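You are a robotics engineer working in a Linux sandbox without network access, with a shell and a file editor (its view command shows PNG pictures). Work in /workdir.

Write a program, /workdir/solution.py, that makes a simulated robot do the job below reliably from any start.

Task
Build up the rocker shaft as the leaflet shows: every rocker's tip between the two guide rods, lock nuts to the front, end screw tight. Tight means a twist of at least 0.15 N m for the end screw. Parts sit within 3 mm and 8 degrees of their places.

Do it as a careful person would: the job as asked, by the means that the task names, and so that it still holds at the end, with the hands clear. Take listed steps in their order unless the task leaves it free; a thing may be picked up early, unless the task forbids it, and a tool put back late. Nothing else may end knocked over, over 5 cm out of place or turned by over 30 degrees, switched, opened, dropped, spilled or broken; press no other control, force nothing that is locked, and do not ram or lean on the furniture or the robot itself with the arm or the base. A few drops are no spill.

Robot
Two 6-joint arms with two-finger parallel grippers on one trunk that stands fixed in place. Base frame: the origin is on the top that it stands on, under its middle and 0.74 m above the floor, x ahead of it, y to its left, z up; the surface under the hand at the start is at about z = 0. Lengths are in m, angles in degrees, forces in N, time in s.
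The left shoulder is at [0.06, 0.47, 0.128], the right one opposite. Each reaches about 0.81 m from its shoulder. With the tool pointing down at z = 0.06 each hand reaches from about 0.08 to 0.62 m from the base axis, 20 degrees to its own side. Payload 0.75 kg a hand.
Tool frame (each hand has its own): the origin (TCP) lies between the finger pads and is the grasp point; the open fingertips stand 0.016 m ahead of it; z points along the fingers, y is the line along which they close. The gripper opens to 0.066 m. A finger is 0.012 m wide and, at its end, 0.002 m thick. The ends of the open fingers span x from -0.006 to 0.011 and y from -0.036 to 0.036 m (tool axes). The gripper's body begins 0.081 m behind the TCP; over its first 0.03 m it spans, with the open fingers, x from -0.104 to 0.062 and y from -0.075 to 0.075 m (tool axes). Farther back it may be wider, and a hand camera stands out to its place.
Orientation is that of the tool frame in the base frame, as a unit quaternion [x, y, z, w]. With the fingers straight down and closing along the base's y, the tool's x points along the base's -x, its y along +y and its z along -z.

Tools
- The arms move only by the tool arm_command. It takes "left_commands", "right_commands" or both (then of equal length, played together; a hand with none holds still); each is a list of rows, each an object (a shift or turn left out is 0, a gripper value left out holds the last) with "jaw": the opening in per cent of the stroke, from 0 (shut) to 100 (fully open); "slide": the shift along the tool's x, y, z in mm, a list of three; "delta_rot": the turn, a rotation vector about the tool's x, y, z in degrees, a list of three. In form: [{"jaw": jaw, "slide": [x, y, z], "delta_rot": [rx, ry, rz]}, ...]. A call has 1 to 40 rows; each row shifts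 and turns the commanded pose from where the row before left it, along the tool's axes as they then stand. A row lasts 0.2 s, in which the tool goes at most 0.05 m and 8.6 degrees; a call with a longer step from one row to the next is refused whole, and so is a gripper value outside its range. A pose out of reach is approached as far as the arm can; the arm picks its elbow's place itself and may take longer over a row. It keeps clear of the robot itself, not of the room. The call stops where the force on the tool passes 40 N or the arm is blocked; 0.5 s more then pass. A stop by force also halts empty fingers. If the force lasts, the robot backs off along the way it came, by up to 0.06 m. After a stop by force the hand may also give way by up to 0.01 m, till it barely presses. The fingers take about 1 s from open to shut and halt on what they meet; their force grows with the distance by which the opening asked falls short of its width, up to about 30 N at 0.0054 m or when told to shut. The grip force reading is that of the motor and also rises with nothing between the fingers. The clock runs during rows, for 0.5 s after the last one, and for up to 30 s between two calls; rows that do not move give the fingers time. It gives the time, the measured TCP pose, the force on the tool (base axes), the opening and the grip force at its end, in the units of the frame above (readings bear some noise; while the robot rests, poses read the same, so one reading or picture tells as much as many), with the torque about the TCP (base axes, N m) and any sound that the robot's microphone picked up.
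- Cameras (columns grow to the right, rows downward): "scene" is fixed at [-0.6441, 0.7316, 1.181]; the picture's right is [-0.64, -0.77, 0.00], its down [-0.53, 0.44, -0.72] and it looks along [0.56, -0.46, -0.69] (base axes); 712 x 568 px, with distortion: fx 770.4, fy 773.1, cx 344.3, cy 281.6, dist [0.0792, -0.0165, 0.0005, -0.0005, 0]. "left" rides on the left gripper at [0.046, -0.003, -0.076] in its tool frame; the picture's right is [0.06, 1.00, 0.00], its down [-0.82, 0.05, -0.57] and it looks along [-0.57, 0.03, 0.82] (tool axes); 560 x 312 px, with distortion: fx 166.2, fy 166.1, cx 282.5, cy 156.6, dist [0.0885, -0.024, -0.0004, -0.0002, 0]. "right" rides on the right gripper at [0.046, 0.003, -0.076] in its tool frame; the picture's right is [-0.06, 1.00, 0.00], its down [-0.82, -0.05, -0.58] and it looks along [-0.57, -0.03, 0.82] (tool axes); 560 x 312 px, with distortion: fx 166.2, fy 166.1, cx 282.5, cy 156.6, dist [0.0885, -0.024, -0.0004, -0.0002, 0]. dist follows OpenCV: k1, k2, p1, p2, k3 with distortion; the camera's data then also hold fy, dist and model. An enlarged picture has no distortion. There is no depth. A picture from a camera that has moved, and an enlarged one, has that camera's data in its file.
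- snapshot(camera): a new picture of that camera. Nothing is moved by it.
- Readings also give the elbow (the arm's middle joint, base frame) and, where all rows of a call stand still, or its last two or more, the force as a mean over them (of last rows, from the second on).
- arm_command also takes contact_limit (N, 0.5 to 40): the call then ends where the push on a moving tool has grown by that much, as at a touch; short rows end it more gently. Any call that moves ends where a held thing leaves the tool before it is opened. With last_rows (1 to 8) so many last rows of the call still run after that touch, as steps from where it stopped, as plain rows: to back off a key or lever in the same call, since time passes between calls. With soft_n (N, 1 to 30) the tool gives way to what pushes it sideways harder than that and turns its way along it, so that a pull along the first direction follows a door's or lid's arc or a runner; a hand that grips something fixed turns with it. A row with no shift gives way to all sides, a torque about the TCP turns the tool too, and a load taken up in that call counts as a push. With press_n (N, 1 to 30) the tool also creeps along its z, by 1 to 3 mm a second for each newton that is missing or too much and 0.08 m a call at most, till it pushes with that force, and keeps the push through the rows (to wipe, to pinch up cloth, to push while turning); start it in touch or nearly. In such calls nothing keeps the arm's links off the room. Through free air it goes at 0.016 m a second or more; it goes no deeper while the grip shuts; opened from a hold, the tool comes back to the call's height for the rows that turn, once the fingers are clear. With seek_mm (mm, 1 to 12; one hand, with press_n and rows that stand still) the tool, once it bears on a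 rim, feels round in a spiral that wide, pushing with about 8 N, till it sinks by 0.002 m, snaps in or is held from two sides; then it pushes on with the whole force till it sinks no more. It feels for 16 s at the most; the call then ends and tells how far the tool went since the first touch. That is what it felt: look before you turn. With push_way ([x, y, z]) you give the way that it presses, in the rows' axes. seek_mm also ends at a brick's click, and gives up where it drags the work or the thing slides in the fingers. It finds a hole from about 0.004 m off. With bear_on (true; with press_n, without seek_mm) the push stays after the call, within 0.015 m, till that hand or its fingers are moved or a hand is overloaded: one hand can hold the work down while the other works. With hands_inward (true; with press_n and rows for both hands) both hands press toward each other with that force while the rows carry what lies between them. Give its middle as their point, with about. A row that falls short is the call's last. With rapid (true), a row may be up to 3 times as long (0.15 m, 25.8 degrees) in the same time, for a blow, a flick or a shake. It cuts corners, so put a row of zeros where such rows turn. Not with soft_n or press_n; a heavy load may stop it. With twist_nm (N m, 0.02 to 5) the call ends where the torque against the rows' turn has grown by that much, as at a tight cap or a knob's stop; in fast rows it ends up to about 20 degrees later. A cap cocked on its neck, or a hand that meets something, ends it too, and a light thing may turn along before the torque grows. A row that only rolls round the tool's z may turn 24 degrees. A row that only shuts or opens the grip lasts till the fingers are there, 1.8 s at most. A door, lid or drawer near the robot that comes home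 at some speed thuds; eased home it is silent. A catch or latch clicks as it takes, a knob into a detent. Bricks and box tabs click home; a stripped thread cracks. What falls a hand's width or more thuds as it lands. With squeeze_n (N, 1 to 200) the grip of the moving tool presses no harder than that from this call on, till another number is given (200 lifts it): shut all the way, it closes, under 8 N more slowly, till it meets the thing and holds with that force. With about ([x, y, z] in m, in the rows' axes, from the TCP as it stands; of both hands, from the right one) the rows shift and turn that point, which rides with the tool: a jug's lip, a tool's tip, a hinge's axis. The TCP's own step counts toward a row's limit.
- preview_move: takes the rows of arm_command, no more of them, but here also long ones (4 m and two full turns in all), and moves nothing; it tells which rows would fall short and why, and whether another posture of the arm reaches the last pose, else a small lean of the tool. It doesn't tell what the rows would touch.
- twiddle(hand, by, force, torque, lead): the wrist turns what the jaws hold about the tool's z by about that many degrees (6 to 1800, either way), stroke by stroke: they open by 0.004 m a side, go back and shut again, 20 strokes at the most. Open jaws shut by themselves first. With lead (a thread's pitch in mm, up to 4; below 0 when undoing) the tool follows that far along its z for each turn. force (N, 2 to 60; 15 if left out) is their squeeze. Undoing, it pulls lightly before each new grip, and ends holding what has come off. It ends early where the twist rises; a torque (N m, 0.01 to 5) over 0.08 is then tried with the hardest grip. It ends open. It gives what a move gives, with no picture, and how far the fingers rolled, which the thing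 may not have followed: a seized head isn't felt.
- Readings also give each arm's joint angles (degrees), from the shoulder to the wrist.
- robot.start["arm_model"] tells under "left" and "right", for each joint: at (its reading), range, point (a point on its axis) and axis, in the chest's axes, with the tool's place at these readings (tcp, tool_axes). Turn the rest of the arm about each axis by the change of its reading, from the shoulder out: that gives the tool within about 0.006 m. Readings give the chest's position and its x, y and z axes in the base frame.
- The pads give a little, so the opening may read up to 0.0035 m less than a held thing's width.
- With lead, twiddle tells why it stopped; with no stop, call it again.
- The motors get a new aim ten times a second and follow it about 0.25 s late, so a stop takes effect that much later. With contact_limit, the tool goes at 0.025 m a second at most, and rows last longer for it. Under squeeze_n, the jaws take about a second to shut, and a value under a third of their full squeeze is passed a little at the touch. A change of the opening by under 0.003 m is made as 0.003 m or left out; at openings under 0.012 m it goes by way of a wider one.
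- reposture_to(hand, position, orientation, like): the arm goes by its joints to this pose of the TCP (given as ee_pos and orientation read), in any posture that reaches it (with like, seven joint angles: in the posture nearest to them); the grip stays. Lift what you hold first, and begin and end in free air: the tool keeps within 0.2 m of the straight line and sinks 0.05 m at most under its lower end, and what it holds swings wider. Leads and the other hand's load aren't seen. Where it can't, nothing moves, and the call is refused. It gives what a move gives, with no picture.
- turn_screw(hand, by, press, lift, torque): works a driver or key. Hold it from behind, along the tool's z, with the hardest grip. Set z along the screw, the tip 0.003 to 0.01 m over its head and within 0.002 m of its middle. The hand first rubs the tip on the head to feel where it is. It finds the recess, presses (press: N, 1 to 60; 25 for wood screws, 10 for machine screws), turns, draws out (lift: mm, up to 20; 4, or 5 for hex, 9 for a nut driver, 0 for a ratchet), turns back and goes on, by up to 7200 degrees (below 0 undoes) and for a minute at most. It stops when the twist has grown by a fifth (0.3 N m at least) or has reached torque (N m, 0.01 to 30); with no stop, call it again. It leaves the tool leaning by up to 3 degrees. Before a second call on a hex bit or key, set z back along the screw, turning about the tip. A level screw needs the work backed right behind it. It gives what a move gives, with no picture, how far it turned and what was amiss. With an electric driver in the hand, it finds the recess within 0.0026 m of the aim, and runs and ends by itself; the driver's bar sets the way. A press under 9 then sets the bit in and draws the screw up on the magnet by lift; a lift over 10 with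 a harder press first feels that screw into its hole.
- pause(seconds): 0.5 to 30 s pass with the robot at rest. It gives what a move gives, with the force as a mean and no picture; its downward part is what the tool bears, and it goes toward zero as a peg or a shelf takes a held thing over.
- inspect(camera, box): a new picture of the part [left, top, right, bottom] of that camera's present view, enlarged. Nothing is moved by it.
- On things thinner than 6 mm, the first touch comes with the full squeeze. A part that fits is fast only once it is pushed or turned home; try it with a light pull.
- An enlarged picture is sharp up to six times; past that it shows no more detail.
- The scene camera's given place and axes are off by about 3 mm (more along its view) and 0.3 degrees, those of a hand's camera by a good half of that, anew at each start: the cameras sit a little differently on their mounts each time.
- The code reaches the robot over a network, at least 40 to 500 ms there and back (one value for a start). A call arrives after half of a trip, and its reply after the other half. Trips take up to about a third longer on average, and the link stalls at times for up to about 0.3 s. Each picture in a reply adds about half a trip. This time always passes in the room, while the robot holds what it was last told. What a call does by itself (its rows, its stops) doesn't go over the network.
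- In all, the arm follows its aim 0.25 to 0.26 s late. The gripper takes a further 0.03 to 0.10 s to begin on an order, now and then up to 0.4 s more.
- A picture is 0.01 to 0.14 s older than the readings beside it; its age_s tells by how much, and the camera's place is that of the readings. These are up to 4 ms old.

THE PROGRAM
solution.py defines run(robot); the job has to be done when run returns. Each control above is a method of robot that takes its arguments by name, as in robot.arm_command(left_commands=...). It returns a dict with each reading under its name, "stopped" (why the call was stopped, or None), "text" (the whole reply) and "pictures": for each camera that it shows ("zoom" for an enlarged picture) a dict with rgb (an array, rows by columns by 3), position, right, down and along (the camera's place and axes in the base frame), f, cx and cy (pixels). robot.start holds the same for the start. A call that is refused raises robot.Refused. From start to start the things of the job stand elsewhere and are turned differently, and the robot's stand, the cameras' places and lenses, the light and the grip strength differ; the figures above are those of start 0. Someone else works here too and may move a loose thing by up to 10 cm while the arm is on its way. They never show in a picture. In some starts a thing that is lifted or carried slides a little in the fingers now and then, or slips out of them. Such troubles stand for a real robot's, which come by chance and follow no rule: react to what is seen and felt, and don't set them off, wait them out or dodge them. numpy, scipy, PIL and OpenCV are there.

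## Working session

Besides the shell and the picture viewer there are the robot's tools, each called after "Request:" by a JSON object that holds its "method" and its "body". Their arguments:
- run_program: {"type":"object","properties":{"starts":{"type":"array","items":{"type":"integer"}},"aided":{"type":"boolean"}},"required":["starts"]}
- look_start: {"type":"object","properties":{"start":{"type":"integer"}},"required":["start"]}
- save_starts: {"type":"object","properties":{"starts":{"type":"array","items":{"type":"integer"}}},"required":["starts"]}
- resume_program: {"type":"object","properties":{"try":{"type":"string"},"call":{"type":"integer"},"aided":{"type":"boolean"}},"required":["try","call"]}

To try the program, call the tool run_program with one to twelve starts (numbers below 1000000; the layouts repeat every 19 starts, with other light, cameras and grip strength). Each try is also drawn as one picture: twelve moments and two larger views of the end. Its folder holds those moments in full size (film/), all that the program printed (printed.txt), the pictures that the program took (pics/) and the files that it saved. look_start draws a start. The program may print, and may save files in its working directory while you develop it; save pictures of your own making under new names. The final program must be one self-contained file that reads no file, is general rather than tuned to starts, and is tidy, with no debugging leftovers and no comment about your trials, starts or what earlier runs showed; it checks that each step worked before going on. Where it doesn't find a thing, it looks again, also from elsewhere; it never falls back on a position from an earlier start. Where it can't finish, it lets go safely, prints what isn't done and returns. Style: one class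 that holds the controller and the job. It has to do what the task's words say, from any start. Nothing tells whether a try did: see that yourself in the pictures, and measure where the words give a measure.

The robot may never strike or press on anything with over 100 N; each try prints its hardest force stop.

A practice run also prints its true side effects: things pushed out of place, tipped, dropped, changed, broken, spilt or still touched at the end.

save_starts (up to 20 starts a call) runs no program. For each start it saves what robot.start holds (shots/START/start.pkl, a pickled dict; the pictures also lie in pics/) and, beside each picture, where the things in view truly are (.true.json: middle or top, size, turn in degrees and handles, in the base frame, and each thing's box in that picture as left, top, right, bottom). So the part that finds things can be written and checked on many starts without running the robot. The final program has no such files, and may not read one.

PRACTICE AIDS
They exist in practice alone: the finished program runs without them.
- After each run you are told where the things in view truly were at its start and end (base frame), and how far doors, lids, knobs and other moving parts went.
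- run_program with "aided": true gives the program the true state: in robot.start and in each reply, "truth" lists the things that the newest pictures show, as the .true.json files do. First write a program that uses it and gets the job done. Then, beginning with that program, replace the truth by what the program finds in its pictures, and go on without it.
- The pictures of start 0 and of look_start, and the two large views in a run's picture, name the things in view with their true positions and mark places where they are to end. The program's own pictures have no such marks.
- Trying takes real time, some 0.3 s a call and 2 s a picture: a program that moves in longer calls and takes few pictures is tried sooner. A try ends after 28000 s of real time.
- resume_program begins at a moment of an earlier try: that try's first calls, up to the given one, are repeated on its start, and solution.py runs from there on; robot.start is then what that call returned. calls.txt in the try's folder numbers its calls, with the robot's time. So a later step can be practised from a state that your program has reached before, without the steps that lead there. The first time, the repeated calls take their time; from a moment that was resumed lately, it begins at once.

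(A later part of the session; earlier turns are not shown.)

```bash
cd /workdir; ls; ls dev dev/src; wc -l dev/src/*.py
```

```text
dev
pics
runs
shots
solution.py
start0
v
dev:
ba1.py
cal1.pkl
cal1.py
cal2.pkl
cal2.py
cal3.py
cal3left.pkl
cal3right.pkl
cal4.py
ef.py
geo.py
lib.py
mont.py
off.py
p1.py
plot.py
src
t1.py
t2.out
t2.py
t3.py
t4.py
truth.json

dev/src:
a_head.py
b_est.py
c_find.py
d_move.py
  301 dev/src/a_head.py
  319 dev/src/b_est.py
  235 dev/src/c_find.py
  170 dev/src/d_move.py
 1025 total
```

```bash
cd /workdir; cat dev/src/a_head.py
```

```text
"""Builds up the rocker shaft on its jig.

Lengths are in mm and angles in degrees, in the base frame unless a name says otherwise.
The arms' readings are several degrees off, so a Kalman filter keeps each arm's calibration
together with the poses of the jig and the parts, and corrects all of them from the edges
seen in every hand picture.
"""
from itertools import combinations, product
from types import SimpleNamespace as Record

import cv2
import numpy as np
from scipy.linalg import block_diag
from scipy.spatial import ConvexHull
from scipy.spatial.transform import Rotation

# The leaflet's order, from the foot of the shaft upward.
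ORDER = ['collar', 'exhaust', 'pedestal', 'intake', 'sleeve', 'intake', 'pedestal', 'exhaust',
         'sleeve', 'exhaust', 'pedestal', 'intake', 'collar', 'cap']
ROCKERS = ('exhaust', 'intake')
ROUND = ('collar', 'sleeve', 'cap', 'screw')
UP = np.array([0., 0., 1.])
TABLE = np.array([[-200., -520.], [600., 520.]])            # where things are looked for
ON_TABLE = [10, 10, 0.05, 0.02, 0.02, 15]                   # doubt about a thing that stands there
PLAIN_MATCH, SURE_MATCH = 0.55, 0.66                        # scores to know a thing again, and anew
TILES = [(188, 100, 378, 206), (110, 5, 300, 111), (265, 5, 455, 111)]  # what the open fingers leave free

# Arm: a shoulder, an elbow and a spherical wrist. SIDE is the sign of a shoulder's y.
SIDE = {'left': 1, 'right': -1}
SHOULDER = np.array([60., 470., 128.])
UPPER_ARM, ARM_KINK = np.hypot(300, 60), np.degrees(np.arctan2(60, 300))
FOREARM, WRIST_TO_TCP = 300., 199.74
TOOL_AXES = np.array([[0., 0, 1], [0, 1, 0], [-1, 0, 0]])
JOINT_MIN = np.array([-58., -100, 10, -170, 8, -172])
JOINT_MAX = np.array([75.5, 66, 172, 170, 123, 172])
HALF_PLAY = np.array([0.3, 0.55, 0.55, 0.17, 0.17, 0.25])   # friction's dead band, each way
STEP_SCATTER = np.array([0.08, 0.08, 0.1, 0.2, 0.18, 0.2])  # of a joint's step, from stick-slip
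STROKE = 66.
FINGERTIP = np.array([2.6, 0., 16.3])                       # middle of the tips, tool axes

# An arm's calibration, and how little is known of it at first.
OFFSET, BASE, MOUNT_TURN, MOUNT_SHIFT, WOBBLE = (slice(0, 6), slice(6, 9), slice(9, 12),
                                                 slice(12, 15), slice(15, 21))
WOBBLE_SIGMA = np.array([0.05, 0.07, 0.07, 0.15, 0.15, 0.15])
ARM_SIGMA = np.r_[1, 1, 1, 2.5, 2.5, 2.5, [7] * 3, [0.25] * 3, [1.2] * 3, WOBBLE_SIGMA]


def turn(axis, angle):
    """Rotation about the x, y or z axis (0, 1, 2)."""
    c, s = np.cos(np.radians(angle)), np.sin(np.radians(angle))
    i, j = (axis + 1) % 3, (axis + 2) % 3
    matrix = np.eye(3)
    matrix[i, i], matrix[i, j], matrix[j, i], matrix[j, j] = c, -s, s, c
    return matrix


def from_rotvec(vector):
    return cv2.Rodrigues(np.radians(vector))[0]


def to_rotvec(matrix):
    return Rotation.from_matrix(matrix).as_rotvec(degrees=True)


def yaw_of(matrix):
    return np.degrees(np.arctan2(matrix[1, 0], matrix[0, 0]))


def wrap(angle):
    return (angle + 180) % 360 - 180


def leaning(heading, lean, side_lean=0.):
    """Tool axes with the fingers down and toward a heading; lean > 0 has the camera on top."""
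    return turn(2, heading + 180) @ turn(0, side_lean) @ turn(1, 180 + lean)


def forward(hand, q):
    """TCP, tool axes and elbow of the nominal arm."""
    sign = -SIDE[hand]
    swing = turn(2, sign * q[0])
    elbow = SHOULDER * [1, -sign, 1] + (swing @ turn(1, q[1] + ARM_KINK))[:, 2] * UPPER_ARM
    forearm = swing @ turn(1, q[1] + q[2] - 90)
    wrist = forearm @ turn(0, sign * q[3]) @ turn(1, q[4]) @ turn(0, sign * q[5])
    return elbow + forearm[:, 0] * FOREARM + wrist[:, 0] * WRIST_TO_TCP, wrist @ TOOL_AXES, elbow


def inverse(hand, p, R):
    """Joint angles of the nominal arm, or None beyond its reach."""
    sign = -SIDE[hand]
    wrist = p - R[:, 2] * WRIST_TO_TCP - SHOULDER * [1, -sign, 1]
    out, span = np.hypot(*wrist[:2]), np.linalg.norm(wrist)
    if not 60 < span < UPPER_ARM + FOREARM:
        return None
    shoulder = np.arccos((UPPER_ARM ** 2 + span ** 2 - FOREARM ** 2) / (2 * UPPER_ARM * span))
    elbow = np.arccos((UPPER_ARM ** 2 + FOREARM ** 2 - span ** 2) / (2 * UPPER_ARM * FOREARM))
    swing = np.degrees(np.arctan2(wrist[1], wrist[0]))
    q2 = np.degrees(np.arctan2(out, wrist[2]) - shoulder) - ARM_KINK
    q3 = 180 - np.degrees(elbow) + ARM_KINK
    M = (turn(2, swing) @ turn(1, q2 + q3 - 90)).T @ R @ TOOL_AXES.T
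    q4, q5, q6 = np.degrees([np.arctan2(M[1, 0], -M[2, 0]), np.arccos(np.clip(M[0, 0], -1, 1)),
                             np.arctan2(M[0, 1], M[0, 2])])
    return np.array([sign * swing, q2, q3, sign * q4, q5, sign * q6])


# Shapes, made of convex solids.

def circle(radius, x=0., y=0., corners=24):
    angles = np.arange(corners) * 2 * np.pi / corners
    return np.c_[np.cos(angles), np.sin(angles)] * radius * (1 + 3.3 / corners ** 2) + [x, y]


def rectangle(x0, x1, y0, y1):
    return np.array([(x0, y0), (x1, y0), (x1, y1), (x0, y1)], float)


def mirrored(half):
    return np.array(half + [(x, -y) for x, y in half[::-1]], float)


def level(outline, z):
    return np.c_[outline, np.full(len(outline), float(z))]


def hull(*layers, bore=0., plain=True):
    """The solid round these points; plain: its outline shows plainly in pictures."""
    points = np.concatenate(layers).astype(float)
    mesh = ConvexHull(points)
    pairs = np.array([(face, other) for face, others in enumerate(mesh.neighbors) for other in others
                      if face < other and mesh.equations[face, :3] @ mesh.equations[other, :3] < 0.99999])
    ends = points[[np.intersect1d(*mesh.simplices[pair]) for pair in pairs]]
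    low, high = points.min(0), points.max(0)
    return Record(corners=points[mesh.vertices], planes=np.unique(mesh.equations.round(6), axis=0),
                  ends=ends, faces=mesh.equations[pairs], middle=points.mean(0), low=low, high=high,
                  size=np.linalg.norm(points - points.mean(0), axis=1).max(), bore=bore, plain=plain)


def prism(outline, bottom, top, **options):
    return hull(level(outline, bottom), level(outline, top), **options)


def shape(height, solids, rims=(), fine_rims=()):
    """rims are (radius, z) of circles about the z axis; the fine ones show only from close by."""
    return Record(height=height, solids=solids, rims=list(rims), fine_rims=list(fine_rims))


def bored(outline, height, *extras):
    return shape(height, [prism(outline, 0.3, height - 0.3, bore=BORE), *extras], [(BORE, height - CHAMFER)],
                 [(BORE + CHAMFER, height), (BORE, CHAMFER)])


BORE, CHAMFER = 9.15, 1.4
SHAFT_TOP, SEAT = 257.6, 38.
ROCKER = bored(mirrored([(44.5, 2), (40, 6), (3.6, 15.25), (-3, 15.25), (-28.5, 7.6), (-33.2, 3)]), 16,
               prism(rectangle(-29, -20, -17, 15), 3, 13, plain=False))
SHAPES = {
    'exhaust': ROCKER,
    'intake': ROCKER,
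    'pedestal': bored(mirrored([(28, 19), (4, 19), (-9.3, 11.1), (-12.6, 7.25), (-14.3, 2.5)])[:, ::-1], 20),
    'sleeve': bored(circle(12.9), 20),
    'collar': bored(circle(13.95), 10),
    'cap': shape(11, [prism(circle(13.95), 0.5, 10.5, bore=4.3)], [(4.3, 10.2)]),
    'screw': shape(8, [prism(circle(6.5), 0, 7.6), prism(circle(4), -17.4, 0)]),
    'block': shape(36, [prism(rectangle(-30, 30, -60, 60), 0, 35.5),
                        prism(rectangle(-34, 34, 24, 46), 36, 92, plain=False)]),
    'leaflet': shape(265, [hull(level(rectangle(-210, 210, -97, 97), 0), level(rectangle(-210, 210, 35, 40), 265))]),
    # The jig's x points from the shaft to the fence; the rods stand at -y.
    'jig': shape(SHAFT_TOP, [
        hull(level(circle(9), SEAT), level(circle(9), SHAFT_TOP - 1.5), level(circle(7.5), SHAFT_TOP)),
        prism(rectangle(-54, 54, -68.9, 68.9), 0, 10),
        prism(rectangle(-20, 29, -20, 20), 10, SEAT, plain=False),
        hull(level(rectangle(29.2, 37.2, -20, 20), 10), level(rectangle(29.2, 37.2, -20, 20), 230.5),
             level(rectangle(33, 37.2, -20, 20), 237.5)),
        *[hull(level(circle(2.9, x, -35.9, 12), 10), level(circle(2.9, x, -35.9, 12), 237.5), [(x, -35.9, 240.5)])
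          for x in (-13.5, 13.5)],
        *[prism(circle(4.6, x, y, 12), 10, 14) for x in (-44.3, 44.3) for y in (-59.4, 59.4)]],
        [(4., SHAFT_TOP - 0.8)], [(7.5, SHAFT_TOP)]),
    'trunk': shape(700, [prism(circle(52), 0, 72), prism(rectangle(-45, 40, -40, 40), 72, 135),
                         hull(level(circle(30), 100), level(circle(30, -160), 560)),
                         *[prism(circle(105, 60, y, 8), 0, 30) for y in (-470, 470)],
                         *[prism(circle(70, 60, y, 8), 30, 130) for y in (-470, 470)]]),
}
# The finger on the tool's +y side when the jaws are shut.
FINGER = hull([(-2.6, 0, 16.5), (7.8, 0, 16.5), (-2.6, 1.6, 16.5), (7.8, 1.6, 16.5),
               (-27, 7, -56), (28, 5, -50), (-27, 24, -56), (29, 24, -48),
               (-20, 7, -81), (20, 7, -81), (-20, 26, -81), (20, 26, -81)])


def along_segments(ends, lengths, spacing):
    """Points spread evenly over line segments, and the segment that each lies on."""
    total = np.cumsum(lengths)
    count = max(8, int(total[-1] / spacing))
    places = (np.arange(count) + 0.5) * total[-1] / count
    index = np.searchsorted(total, places)
    back = (total[index] - places) / lengths[index]
    return ends[index, 1] + back[:, None] * (ends[index, 0] - ends[index, 1]), index


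def wire(solid, spacing):
    """Points along a solid's edges."""
    lengths = np.linalg.norm(solid.ends[:, 1] - solid.ends[:, 0], axis=1)
    return np.r_[solid.corners, along_segments(solid.ends, lengths, spacing)[0]]


def box_points(x, y, z):
    return np.array(list(product(*(np.linspace(a, b, int((b - a) / 14) + 2) for a, b in (x, y, z)))))


FINGER_POINTS = wire(FINGER, 9)
PALM_POINTS = np.r_[box_points((-32, 35), (-75, 75), (-111, -81)), box_points((35, 62), (-16, 16), (-111, -81)),
                    box_points((-104, -45), (-30, 30), (-125, -92)), box_points((-75, -32), (-30, 30), (-150, -81))]


def shape_edges(form, eye, spacing, fine):
    """Points, tangents and loop numbers of the edges that a shape shows to an eye.

    spacing is an angle in radians. Seen from the eye, a tangent has the material on its left.
    """
    points, tangents = [], []
    for solid in form.solids:
        facing = solid.faces @ np.r_[eye, 1] > 0
        ends = solid.ends[facing[:, 0] != facing[:, 1]]
        if solid.plain and len(ends):
            rays = (ends - eye) / np.linalg.norm(ends - eye, axis=2, keepdims=True)
            sweep = np.cross(rays[:, 0], rays[:, 1])
            sides = (ends[:, 1] - ends[:, 0]) * np.sign(sweep @ (eye - solid.middle))[:, None]
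            spots, index = along_segments(ends, np.linalg.norm(sweep, axis=1) + 1e-9, spacing)
            points.append(spots)
            tangents.append(sides[index] / (np.linalg.norm(sides[index], axis=1, keepdims=True) + 1e-9))
    for radius, z in form.rims + (form.fine_rims if fine else []):
        ring = circle(1, corners=max(12, int(2 * np.pi * radius / spacing / np.linalg.norm(eye - z * UP))))
        ring /= ring[0, 0]
        points.append(level(ring * radius, z))
        tangents.append(level(ring[:, ::-1] * [1, -1], 0))
    loops = np.repeat(np.arange(len(points)), [len(loop) for loop in points])
    return np.concatenate(points), np.concatenate(tangents), loops


def blocks_view(solid, eye, points, margin):
    """Which points lie behind a solid grown by the margin, all in the solid's frame."""
    rays = points - eye
    toward = solid.middle - eye
    if (np.linalg.norm(np.cross(rays, toward), axis=1) / np.linalg.norm(rays, axis=1)).min() > solid.size + margin:
        return np.zeros(len(points), bool)
    rate = rays @ solid.planes[:, :3].T
    cross = (margin - solid.planes @ np.r_[eye, 1]) / np.where(np.abs(rate) < 1e-9, 1e-9, rate)
    enter = np.where(rate < 0, cross, 0).max(1)
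    hidden = enter < np.where(rate >= 0, cross, 1).min(1, initial=1)
    if solid.bore:
        ends = (solid.high[2] - 1.2, solid.low[2] + 1.2)
        shares = [np.clip((z - eye[2]) / np.where(rays[:, 2] == 0, 1e-9, rays[:, 2]), 0, 1) for z in ends]
        radii = [np.linalg.norm(eye[:2] + rays[:, :2] * share[:, None], axis=1) for share in shares]
        hidden &= np.maximum(*radii) > solid.bore - margin
    return hidden


# Pictures.

def sample(image, pixels):
    pixels = pixels.astype(np.float32)
    flat = pixels.reshape(-1, pixels.shape[-2], 2)
    values = cv2.remap(image, flat[..., 0], flat[..., 1], cv2.INTER_LINEAR, borderMode=cv2.BORDER_REPLICATE)
    return values.reshape(pixels.shape[:-1] + image.shape[2:])


def colour_of(rgb, background):
    """Lightness, redness and yellowness against the background, as logarithms."""
    red, green, blue = np.moveaxis(np.log((rgb + 4) / (background + 4)), -1, 0)
    return (red + green + blue) / 3, red - green, green - blue


def edge_field(image, blur):
    """The structure tensor of a picture, in a form from which edge_strength reads."""
    smooth = cv2.GaussianBlur(image, (0, 0), blur)
    gx, gy = (cv2.Sobel(smooth, cv2.CV_32F, *order, scale=blur / 8) for order in ((1, 0), (0, 1)))
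    return np.dstack([(gx * gx - gy * gy).sum(2), 2 * (gx * gy).sum(2)])


def edge_strength(field, pixels, normals):
    """0 to 1: how plainly an edge with that normal runs through each pixel."""
    tensor = sample(field, pixels)
    nx, ny = normals[..., 0], normals[..., 1]
    across = np.maximum(tensor[..., 0] * (nx * nx - ny * ny) + tensor[..., 1] * 2 * nx * ny, 0)
    return across / (across + 0.3 ** 2)


def measure_edges(image, pixels, normals, reach):
    """Offset along each normal to the plainest edge near by, and that edge's weight."""
    offsets = np.arange(-reach - 1.5, reach + 1.6, 0.5)
    line = pixels[:, None] + offsets[:, None] * normals[:, None]
    along = normals[:, None, ::-1] * [1.2, -1.2]
    profile = sum(sample(image, line + k * along) for k in (-1, 0, 1)) / 3
    slope, offsets = np.linalg.norm(profile[:, 4:] - profile[:, :-4], axis=2), offsets[2:-2]
    peak = (slope[:, 1:-1] >= slope[:, :-2]) & (slope[:, 1:-1] >= slope[:, 2:])
    best = np.argmax(peak * slope[:, 1:-1] * np.exp(-(offsets[1:-1] / reach) ** 2), 1) + 1
    rows = np.arange(len(best))
    before, at, after = (slope[rows, best + k] for k in (-1, 0, 1))
    fraction = np.clip(0.5 * (before - after) / np.minimum(before - 2 * at + after, -1e-6), -1, 1)
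    return offsets[best] + 0.5 * fraction, peak[rows, best - 1] * at ** 2 / (at ** 2 + 0.5 ** 2)
```

```bash
cd /workdir; cat dev/src/b_est.py dev/src/d_move.py
```

```text
class ShaftBuilder:
    """The controller and the job."""

    class Failed(Exception):
        """A step that could not be done."""

    def __init__(self, robot):
        self.robot = robot
        self.reply = robot.start
        self.covariance = np.zeros((0, 0))
        self.bodies = [self.new_body('trunk', (0, 0, 0))]
        self.jig = None
        self.stack = []
        self.arms = {hand: self.new_arm(hand) for hand in SIDE}

    # What is known: the arms' calibration and the bodies' poses.

    def new_state(self, sigmas):
        first = len(self.covariance)
        self.covariance = block_diag(self.covariance, np.diag(np.square(sigmas)))
        return np.arange(first, len(self.covariance))

    def new_arm(self, hand):
        p, R = self.read_pose(hand)
        position, axes = self.read_camera(self.robot.start['pictures'][hand])
        q = inverse(hand, p, R)
        return Record(hand=hand, cal=np.zeros(len(ARM_SIGMA)), state=self.new_state(ARM_SIGMA),
                      mount=(R.T @ (position - p), R.T @ axes), lens=self.robot.start['pictures'][hand],
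                      command=q, last_seen=q, lag=np.zeros(6), jaw=STROKE)

    def read_pose(self, hand):
        return (np.array(self.reply[hand + '_ee_pos']) * 1000,
                Rotation.from_quat(self.reply[hand + '_orientation']).as_matrix())

    @staticmethod
    def read_camera(picture):
        axes = np.array([picture['right'], picture['down'], picture['along']]).T
        return np.array(picture['position']) * 1000, Rotation.from_matrix(axes).as_matrix()

    def joints(self, hand):
        q = inverse(hand, *self.read_pose(hand))
        read = np.delete(self.reply[hand + '_joint angles'], 2)
        return q if q is not None and np.abs(q - read).max() < 1 else read

    def opening(self, hand):
        return self.reply[hand + '_gripper_width'] * 1000

    def tool(self, hand, q=None, cal=None):
        """Where the tool truly is at these joint readings."""
        q = self.joints(hand) if q is None else q
        cal = self.arms[hand].cal if cal is None else cal
        p, R, _ = forward(hand, q + cal[OFFSET] + cal[WOBBLE])
        return p + cal[BASE], R

    def camera(self, hand, q, cal=None):
        cal = self.arms[hand].cal if cal is None else cal
        p, R = self.tool(hand, q, cal)
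        position, axes = self.arms[hand].mount
        return p + R @ (position + cal[MOUNT_SHIFT]), R @ from_rotvec(cal[MOUNT_TURN]) @ axes

    def reach(self, hand, p, R, spare=0.):
        """Joint readings that truly put the tool there, or None if the arm can't."""
        cal = self.arms[hand].cal
        q = inverse(hand, p - cal[BASE], R)
        if q is None:
            return None
        q = wrap(q - cal[OFFSET] - cal[WOBBLE])
        return q if (q > JOINT_MIN + spare).all() and (q < JOINT_MAX - spare).all() else None

    def pose(self, body):
        """A body's pose is kept in the base frame, or in the frame of the tool that holds it."""
        if body.hand is None:
            return body.p, body.R
        p, R = self.tool(body.hand)
        return p + R @ body.p, R @ body.R

    @staticmethod
    def new_body(kind, p, yaw=0.):
        return Record(kind=kind, form=SHAPES[kind], p=np.array(p, float), R=turn(2, yaw),
                      hand=None, state=None, mounted=False)

    def doubt(self, body, sigmas, axes=np.eye(3)):
        """Forgets how well a body was known; sigmas are shifts and turns about the given axes."""
        if body.state is None:
            body.state = self.new_state(np.zeros(6))
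        self.covariance[body.state] = self.covariance[:, body.state] = 0
        frame = block_diag(axes, axes)
        self.covariance[np.ix_(body.state, body.state)] = frame @ np.diag(np.square(sigmas)) @ frame.T

    def keep(self, body, shift=20.):
        """Takes a body that stands on the table into the model."""
        self.doubt(body, [shift, shift] + ON_TABLE[2:])
        self.bodies.append(body)

    def correct(self, change):
        for arm in self.arms.values():
            arm.cal += change[arm.state]
        for body in self.bodies:
            if body.state is not None:
                body.p = body.p + change[body.state[:3]]
                body.R = from_rotvec(change[body.state[3:]]) @ body.R

    def remember(self):
        return (self.covariance.copy(), [(arm, arm.cal.copy()) for arm in self.arms.values()],
                [(body, body.p, body.R) for body in self.bodies])

    def go_back_to(self, memory):
        covariance, arms, bodies = memory
        self.covariance[:len(covariance), :len(covariance)] = covariance
        for arm, cal in arms:
            arm.cal = cal.copy()
        for body, p, R in bodies:
            body.p, body.R = p, R

    def forget(self, body):
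        self.bodies = [other for other in self.bodies if other is not body]

    def loose(self, *kinds):
        """The parts that lie on the table, all or of the given kinds."""
        return [body for body in self.bodies
                if body.kind in (kinds or ORDER) and body.hand is None and not body.mounted]

    def age_wobble(self, arm, q):
        """The part of the error that belongs to one posture fades as the arm leaves it."""
        travel = np.linalg.norm(q - arm.last_seen)
        if travel > 0.3:
            kept, state = 0.95 * np.exp(-travel / 25), arm.state[WOBBLE]
            arm.cal[WOBBLE] *= kept
            self.covariance[state] *= kept
            self.covariance[:, state] *= kept
            self.covariance[state, state] += (1 - kept ** 2) * WOBBLE_SIGMA ** 2
            arm.last_seen = q

    def twists(self, frame, view):
        """How the tool's or the camera's frame moves with each number of the arm's calibration."""
        arm = self.arms[view.hand]
        p, R = frame(view.hand, view.q)
        result = np.zeros((6, len(self.covariance)))
        for k, step in zip(arm.state, np.eye(len(arm.cal)) * 1e-3):
            moved, turned = frame(view.hand, view.q, arm.cal + step)
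            spin = (turned @ R.T)[[2, 0, 1], [1, 2, 0]] / 1e-3
            result[:, k] = np.r_[(moved - p) / 1e-3 - np.cross(spin, p), spin]
        return result

    # Seeing.

    def photograph(self, hand, box):
        picture = self.robot.inspect(camera=hand, box=[int(round(v)) for v in box])['pictures']['zoom']
        return self.new_view(hand, picture)

    def look_at(self, hand, point, radius):
        """An enlarged picture of what lies within the radius of a point."""
        lens = self.arms[hand].lens
        eye, axes = self.camera(hand, self.joints(hand))
        local = (point - eye) @ axes
        local[2] = max(local[2], 0.3 * np.linalg.norm(local))
        matrix = np.array([[lens['f'], 0, lens['cx']], [0, lens.get('fy', lens['f']), lens['cy']], [0, 0, 1]])
        middle = cv2.projectPoints(local[None], np.zeros(3), np.zeros(3), matrix, np.array(lens['dist']))[0].ravel()
        size = np.array(lens['rgb'].shape[1::-1])
        half = size * np.clip(lens['f'] * radius * np.linalg.norm(local) / local[2] ** 2 / size[1], 1 / 12, 1 / 2)
        middle = np.clip(middle, half, size - half)
        return self.photograph(hand, np.r_[middle - half, middle + half])

    def new_view(self, hand, picture):
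        arm = self.arms[hand]
        position, axes = self.read_camera(picture)
        R = axes @ arm.mount[1].T
        q = inverse(hand, position - R @ arm.mount[0], R)
        self.age_wobble(arm, q)
        rgb = picture['rgb'].astype(np.float32)
        image = np.sqrt(rgb + 8) * 11 / np.sqrt(np.clip(np.median(rgb), 70, 200) + 8)
        return Record(hand=hand, q=q, opening=self.opening(hand), rgb=rgb, image=image, fields={},
                      smooth=cv2.GaussianBlur(image, (0, 0), 0.9), focal=picture['f'],
                      centre=np.array([picture['cx'], picture['cy']]), size=np.array(rgb.shape[1::-1]))

    def pose_in(self, view, body):
        if body.hand != view.hand:
            return self.pose(body)
        p, R = self.tool(view.hand, view.q)
        return p + R @ body.p, R @ body.R

    def project(self, view, points):
        eye, axes = self.camera(view.hand, view.q)
        local = (points - eye) @ axes
        return view.centre + view.focal * local[..., :2] / np.maximum(local[..., 2:], 1)

    def on_level(self, view, pixels, z):
        """The points at height z that these pixels show."""
        eye, axes = self.camera(view.hand, view.q)
        flat = (np.array(pixels, float) - view.centre) / view.focal
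        rays = np.concatenate([flat, np.ones_like(flat[..., :1])], -1) @ axes.T
        return eye + rays * (z - eye[2]) / np.minimum(rays[..., 2:], -0.2)

    def behind_fingers(self, view, points, margin=1.5):
        p, R = self.tool(view.hand, view.q)
        eye = self.camera(view.hand, view.q)[0]
        local = (np.vstack([eye, points]) - p) @ R
        hidden = np.zeros(len(points), bool)
        for sign in (1, -1):
            finger = local * [1, sign, 1] - [0, view.opening / 2, 0]
            hidden |= blocks_view(FINGER, finger[0], finger[1:], margin)
        return hidden

    def visible(self, view, points, owner=None):
        pixels = self.project(view, points)
        seen = ((pixels > 3) & (pixels < view.size - 4)).all(1)
        if not seen.any():
            return seen
        seen &= ~self.behind_fingers(view, points)
        eye = self.camera(view.hand, view.q)[0]
        for body in [other for other in self.bodies if other is not owner] + [owner] * (owner is not None):
            p, R = self.pose_in(view, body)
            local, local_eye = (points - p) @ R, (eye - p) @ R
            for solid in body.form.solids:
                seen &= ~blocks_view(solid, local_eye, local, -0.45 if body is owner else 0.2)
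        return seen

    def edges(self, view, body, fine=False, spacing=5., heights=(-np.inf, np.inf)):
        """The edges that a body should show in a picture, about spacing pixels apart."""
        p, R = self.pose_in(view, body)
        eye, axes = self.camera(view.hand, view.q)
        pixel = max((p + R[:, 2] * min(body.form.height, heights[1]) - eye) @ axes[:, 2], 20) / view.focal
        points, tangents, loops = shape_edges(body.form, (eye - p) @ R, spacing / view.focal, fine and pixel < 0.24)
        wanted = (points[:, 2] > heights[0]) & (points[:, 2] < heights[1])
        seen = wanted & self.visible(view, p + points @ R.T, body)
        local, points, tangents = points[seen], p + points[seen] @ R.T, tangents[seen] @ R.T
        pixels = self.project(view, points)
        normals = (self.project(view, points + 0.01 * tangents) - pixels)[:, ::-1] * [-1, 1]
        normals /= np.linalg.norm(normals, axis=1, keepdims=True) + 1e-12
        return Record(local=local, points=points, pixels=pixels, normals=normals, loops=loops[seen],
                      share=seen.sum() / max(wanted.sum(), 1), pixel=pixel)

    def match(self, view, edges, radius, angles=(0,), scales=(1,)):
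        """Slides edges over the picture, up to radius pixels; gives the best score and place."""
        if len(edges.pixels) < 8:
            return 0., edges.pixels
        blur = int(np.clip(round(0.55 / edges.pixel), 1, 4))
        if blur not in view.fields:
            view.fields[blur] = edge_field(view.image, blur)
        steps = np.arange(-(radius // blur), radius // blur + 1) * blur * 1.
        shifts = np.stack(np.meshgrid(steps, steps), -1).reshape(-1, 1, 2)
        shifts = shifts[np.linalg.norm(shifts[:, 0], axis=1) <= radius + 0.5]
        middle, best = edges.pixels.mean(0), (-1., None)
        for angle, scale in product(angles, scales):
            spin = turn(2, angle)[:2, :2].T
            pixels = middle + (edges.pixels - middle) @ spin * scale
            scores = np.concatenate([edge_strength(view.fields[blur], pixels + some, edges.normals @ spin).mean(1)
                                     for some in np.array_split(shifts, len(shifts) // 8000 + 1)])
            if scores.max() > best[0]:
                best = scores.max(), pixels + shifts[scores.argmax(), 0]
        return best

    def fit(self, view, bodies, matched=(), reach=4.):
        """Corrects the whole model from the edges of these bodies (iterated Kalman update).

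        matched: (body, edges, pixels) that match gave; the fit sets out from those.
        """
        size = len(self.covariance)
        change = np.zeros(size)
        for stage in [None] * (3 if matched else 0) + [reach, reach, reach * 0.6, 2., 1.5, 1.5]:
            frames = self.twists(self.camera, view), self.twists(self.tool, view)
            information, pull = np.zeros((size, size)), np.zeros(size)
            for body, edges, offsets, weights in self.observe(view, bodies, matched, stage):
                normal, gradient = self.edge_equations(view, edges, offsets, weights)
                motion = self.relative_twists(view, body, *frames)
                information += motion.T @ normal @ motion
                pull += motion.T @ (gradient + normal @ motion @ change)
            gain = self.covariance @ np.linalg.inv(np.eye(size) + information @ self.covariance)
            self.correct(gain @ pull - change)
            change = gain @ pull
        self.covariance = (gain + gain.T) / 2

    def observe(self, view, bodies, matched, reach):
        if reach is None:
            for body, edges, pixels in matched:
                p, R = self.pose_in(view, body)
                edges.points = p + edges.local @ R.T
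                offsets = ((pixels - self.project(view, edges.points)) * edges.normals).sum(1)
                yield body, edges, offsets, np.ones(len(offsets))
            return
        for body in bodies:
            edges = self.edges(view, body, fine=reach <= 2)
            if len(edges.points) >= 8:
                offsets, weights = measure_edges(view.smooth, edges.pixels, edges.normals, max(reach, 1.5))
                yield body, edges, offsets, weights / (1 + (offsets / (0.5 * reach)) ** 2)

    def edge_equations(self, view, edges, offsets, weights):
        """Normal equations for a body's twist, allowing for a small bias in each loop of edges."""
        eye, axes = self.camera(view.hand, view.q)
        local = (edges.points - eye) @ axes
        depthwise = -(edges.normals * local[:, :2]).sum(1) / local[:, 2]
        rate = view.focal / local[:, 2:] * np.c_[edges.normals, depthwise] @ axes.T
        loops = edges.loops[:, None] == np.unique(edges.loops)
        biases = np.c_[loops, loops * edges.normals[:, :1], loops * edges.normals[:, 1:]]
        sigmas = np.repeat([0.4 + 0.12 / edges.pixel, 0.25 + 0.03 / edges.pixel], [loops.shape[1], 2 * loops.shape[1]])
        design = np.c_[rate, np.cross(edges.points, rate), biases]
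        normal, gradient = design.T * weights @ design, design.T @ (weights * offsets)
        share = normal[:6, 6:] @ np.linalg.inv(normal[6:, 6:] + np.diag(sigmas ** -2.))
        return normal[:6, :6] - share @ normal[6:, :6], gradient[:6] - share @ gradient[6:]

    def relative_twists(self, view, body, camera_twists, tool_twists):
        held = body.hand == view.hand
        motion = held * tool_twists - camera_twists
        if body.state is not None:
            p = self.pose_in(view, body)[0]
            axes = self.tool(view.hand, view.q)[1] if held else np.eye(3)
            spins = np.radians(axes)
            motion[:, body.state] += np.block([[axes, np.cross(p, spins.T).T], [np.zeros((3, 3)), spins]])
        return motion

    def agreement(self, view, body):
        """The share of a body's edges that are found where the model has them."""
        edges = self.edges(view, body)
        if len(edges.points) < 8:
            return 0.
        slack = 1 + 0.35 / edges.pixel
        offsets, weights = measure_edges(view.smooth, edges.pixels, edges.normals, 2 * slack)
        return np.mean((np.abs(offsets) < slack) & (weights > 0.2))

    # Keeping clear.

    def distance(self, points, bodies):
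        """A lower bound on each point's distance from these bodies."""
        nearest = np.full(len(points), 100.)
        for body in bodies:
            local = (points - body.p) @ body.R
            for solid in body.form.solids:
                boxed = np.linalg.norm(np.maximum(np.maximum(solid.low - local, local - solid.high), 0), axis=1)
                close = boxed < nearest
                if close.any():
                    planar = (local[close] @ solid.planes[:, :3].T + solid.planes[:, 3]).max(1)
                    nearest[close] = np.minimum(nearest[close], np.where(boxed[close] > 0, np.maximum(planar, boxed[close]), planar))
        return nearest

    def clearance(self, hand, q, opening, ignore=(), table=True):
        """How much more room than they need the hand, its load and the forearm have at this posture."""
        p, R = self.tool(hand, q)
        finger = FINGER_POINTS + [0, opening / 2, 0]
        loads = [wire(solid, 12) @ body.R.T + body.p for body in self.bodies
                 if body.hand == hand and all(body is not other for other in ignore) for solid in body.form.solids]
        local = np.concatenate([finger, finger * [1, -1, 1], PALM_POINTS, *loads])
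        needs = np.interp(local[:, 2], [-81, 0], [7, 2])
        wrist = p - R[:, 2] * WRIST_TO_TCP
        links = np.r_[np.linspace(p - R[:, 2] * 130, wrist, 4), np.linspace(wrist, forward(hand, q)[2], 10)]
        points, needs = np.r_[p + local @ R.T, links], np.r_[needs, np.full(len(links), 50.)]
        others = [body for body in self.bodies if body.hand is None and all(body is not other for other in ignore)]
        room = self.distance(points, others)
        return ((np.minimum(room, points[:, 2]) if table else room) - needs).min()

    def steps_between(self, hand, start, goal, shift, angle):
        middle = (start + goal) / 2
        poses = [forward(hand, q) for q in (start, (start + middle) / 2, middle, (middle + goal) / 2, goal)]
        return int(np.ceil(4 * max(max(np.linalg.norm(b[0] - a[0]) / shift, np.linalg.norm(to_rotvec(b[1] @ a[1].T)) / angle, 0.01)
                                   for a, b in zip(poses, poses[1:]))))

    def route(self, hand, goal, opening):
        """Postures to pass through on a clear way to the goal."""
        start = self.joints(hand)
        ends = [(self.tool(hand, q)[0], self.clearance(hand, q, opening) - 1) for q in (start, goal)]
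        verdicts = {}

        def clear(a, b):
            key = a.tobytes() + b.tobytes()
            if key not in verdicts:
                postures = np.linspace(a, b, self.steps_between(hand, a, b, 18, 7) + 1)
                verdicts[key] = all(self.clearance(hand, q, opening) > min(
                    14, *(room + 0.15 * np.linalg.norm(self.tool(hand, q)[0] - p) for p, room in ends))
                    for q in postures[np.argsort(np.arange(len(postures)) % 4, kind='stable')])
            return verdicts[key]

        def raised(q):
            p, R = self.tool(hand, q)
            options = [self.reach(hand, p + rise * UP - back * R[:, 2], R) for rise in (40, 100, 180, 260) for back in (0, 60)]
            return [q] + [option for option in options if option is not None]

        def length(way):
            return np.linalg.norm(np.diff(way, axis=0) * [8, 7, 6, 2, 3, 0.7], axis=1).sum()

        random = np.random.default_rng(0)
        high = np.clip((start + goal) / 2 * [1, 0, 0, 1, 0.5, 1] + [0, -10, 80, 0, 45, 0]
                       + random.normal(size=(12, 6)) * [12, 12, 15, 10, 15, 10], JOINT_MIN, JOINT_MAX)
        ways = [[start, a, *via, b, goal] for a, b in product(raised(start), raised(goal)) for via in [[]] + [[q] for q in high]]
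        for way in sorted(ways, key=length):
            if all(clear(a, b) for a, b in zip(way, way[1:])):
                return [b for a, b in zip(way, way[1:]) if b is not a]
        raise self.Failed('no clear way for the arm')

    # Moving.

    def rows_for(self, hand, commands):
        poses = [forward(hand, q) for q in [self.arms[hand].command, *commands]]
        return [{'slide': ((b[0] - a[0]) @ a[1]).tolist(), 'delta_rot': to_rotvec(a[1].T @ b[1]).tolist()}
                for a, b in zip(poses, poses[1:])]

    def send(self, hand, commands, **options):
        """Plays joint commands, one a row; tells whether they ran to their end."""
        arm = self.arms[hand]
        for first in range(0, len(commands), 40):
            batch = commands[first:first + 40]
            self.reply = self.robot.arm_command(**{hand + '_commands': self.rows_for(hand, batch)}, **options)
            arm.command = batch[-1]
            if self.reply['stopped'] or 'out of reach' in self.reply['text']:
                arm.command = self.joints(hand)
                return False
        return True

    def glide(self, hand, way, speed=30., learn=True, **options):
        """Moves through these postures at up to speed mm a row, allowing for friction and sag.

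        A joint only follows once its command leads it by its dead band, so each leg begins by
        taking that up. Where the joints then come to rest tells how far they sag.
        """
        arm = self.arms[hand]
        q, commands = self.joints(hand), [arm.command]
        for goal in way:
            start, direction = q, np.sign(goal - q) * (np.abs(goal - q) > 0.05)
            first = np.where(direction, start + arm.lag + direction * HALF_PLAY, commands[-1])
            count = self.steps_between(hand, start, goal, speed, 6.5)
            shares = np.arange(1, count + 1) / count
            if count > 3:
                shares = np.r_[0.4 / count, shares[:-1], 1 - 0.4 / count, 1]
            commands += [np.minimum(first + (goal - start) * share, JOINT_MAX + 1) for share in shares]
            q = goal
        done = self.send(hand, commands[1:] + commands[-1:], **options)
        if done and learn:
            now = self.joints(hand)
            lead = arm.command - now
            moved = direction * (now - start) > 0.15
            arm.lag += moved * np.where(np.abs(now - start) > 2, 1, 0.5) * (lead - direction * HALF_PLAY - arm.lag)
            arm.lag = np.clip(arm.lag, lead - HALF_PLAY - 0.05, lead + HALF_PLAY + 0.05)
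        return done

    def travel(self, hand, goal, opening=None):
        if opening is not None and abs(opening - self.arms[hand].jaw) > 1:
            self.set_jaws(hand, opening)
        if not self.glide(hand, self.route(hand, goal, self.opening(hand))):
            raise self.Failed('the arm was stopped on its way')

    def pose_error(self, hand, p, R, point, q=None):
        """From the tool's pose to this one: the shift of a point of the tool, and the turn."""
        now, axes = self.tool(hand, q)
        return np.r_[p + R @ point - now - axes @ point, to_rotvec(R @ axes.T)]

    def settle(self, hand, p, R, tolerance, point=FINGERTIP, tries=8, learn=True):
        """Brings the tool to a pose close by, and gives the weighted error that is left.

        Every joint that moves adds some scatter, so each try moves only those that pay.
        """
        weights = np.array([1, 1, 0.6, 1, 1, 0.5])
        for attempt in range(tries + 1):
            q = self.joints(hand)
            error = self.pose_error(hand, p, R, point, q) * weights
            if np.linalg.norm(error) < tolerance or attempt == tries:
                return np.linalg.norm(error)
            rates = np.array([error - self.pose_error(hand, p, R, point, q + step) * weights
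                              for step in 0.1 * np.eye(6)]).T / 0.1
            options = []
            for chosen in (list(c) for count in range(1, 7) for c in combinations(range(6), count)):
                step = np.zeros(6)
                step[chosen] = np.linalg.lstsq(rates[:, chosen], error, rcond=1e-3)[0]
                step = np.clip(q + step, JOINT_MIN - 0.5, JOINT_MAX + 0.5) - q
                scatter = np.sum((rates * STEP_SCATTER)[:, chosen] ** 2)
                options.append((np.sum((error - rates @ step) ** 2) + 0.5 * scatter, step))
            if not self.glide(hand, [q + min(options, key=lambda option: option[0])[1]], 8, learn):
                raise self.Failed('the arm was stopped')

    def slide(self, hand, p, R, speed=10., learn=True, **options):
        """Moves the tool along a straight line; tells whether it got there unhindered."""
        start = self.tool(hand)[0]
        count = int(np.linalg.norm(p - start) / 45) + 1
        way = [self.reach(hand, start + (p - start) * (k + 1) / count, R, -0.8) for k in range(count)]
        if any(q is None for q in way):
            raise self.Failed('a place is out of reach')
        return self.glide(hand, way, speed, learn, **options)

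    def set_jaws(self, hand, opening, **options):
        self.arms[hand].jaw = opening = float(np.clip(opening, 0, STROKE))
        self.reply = self.robot.arm_command(**{hand + '_commands': [{'jaw': 100 * opening / STROKE}]}, **options)

    def park(self, hand):
        self.travel(hand, self.reach(hand, np.array([220., SIDE[hand] * 360, 340]), leaning(-SIDE[hand] * 90, 22)))

    def take_turn(self, hand):
        """Gets the other arm out of this one's way."""
        other = next(name for name in SIDE if name != hand)
        p = self.tool(other)[0]
        if p[1] * SIDE[other] < 320 or p[2] < 300:
            self.park(other)
```

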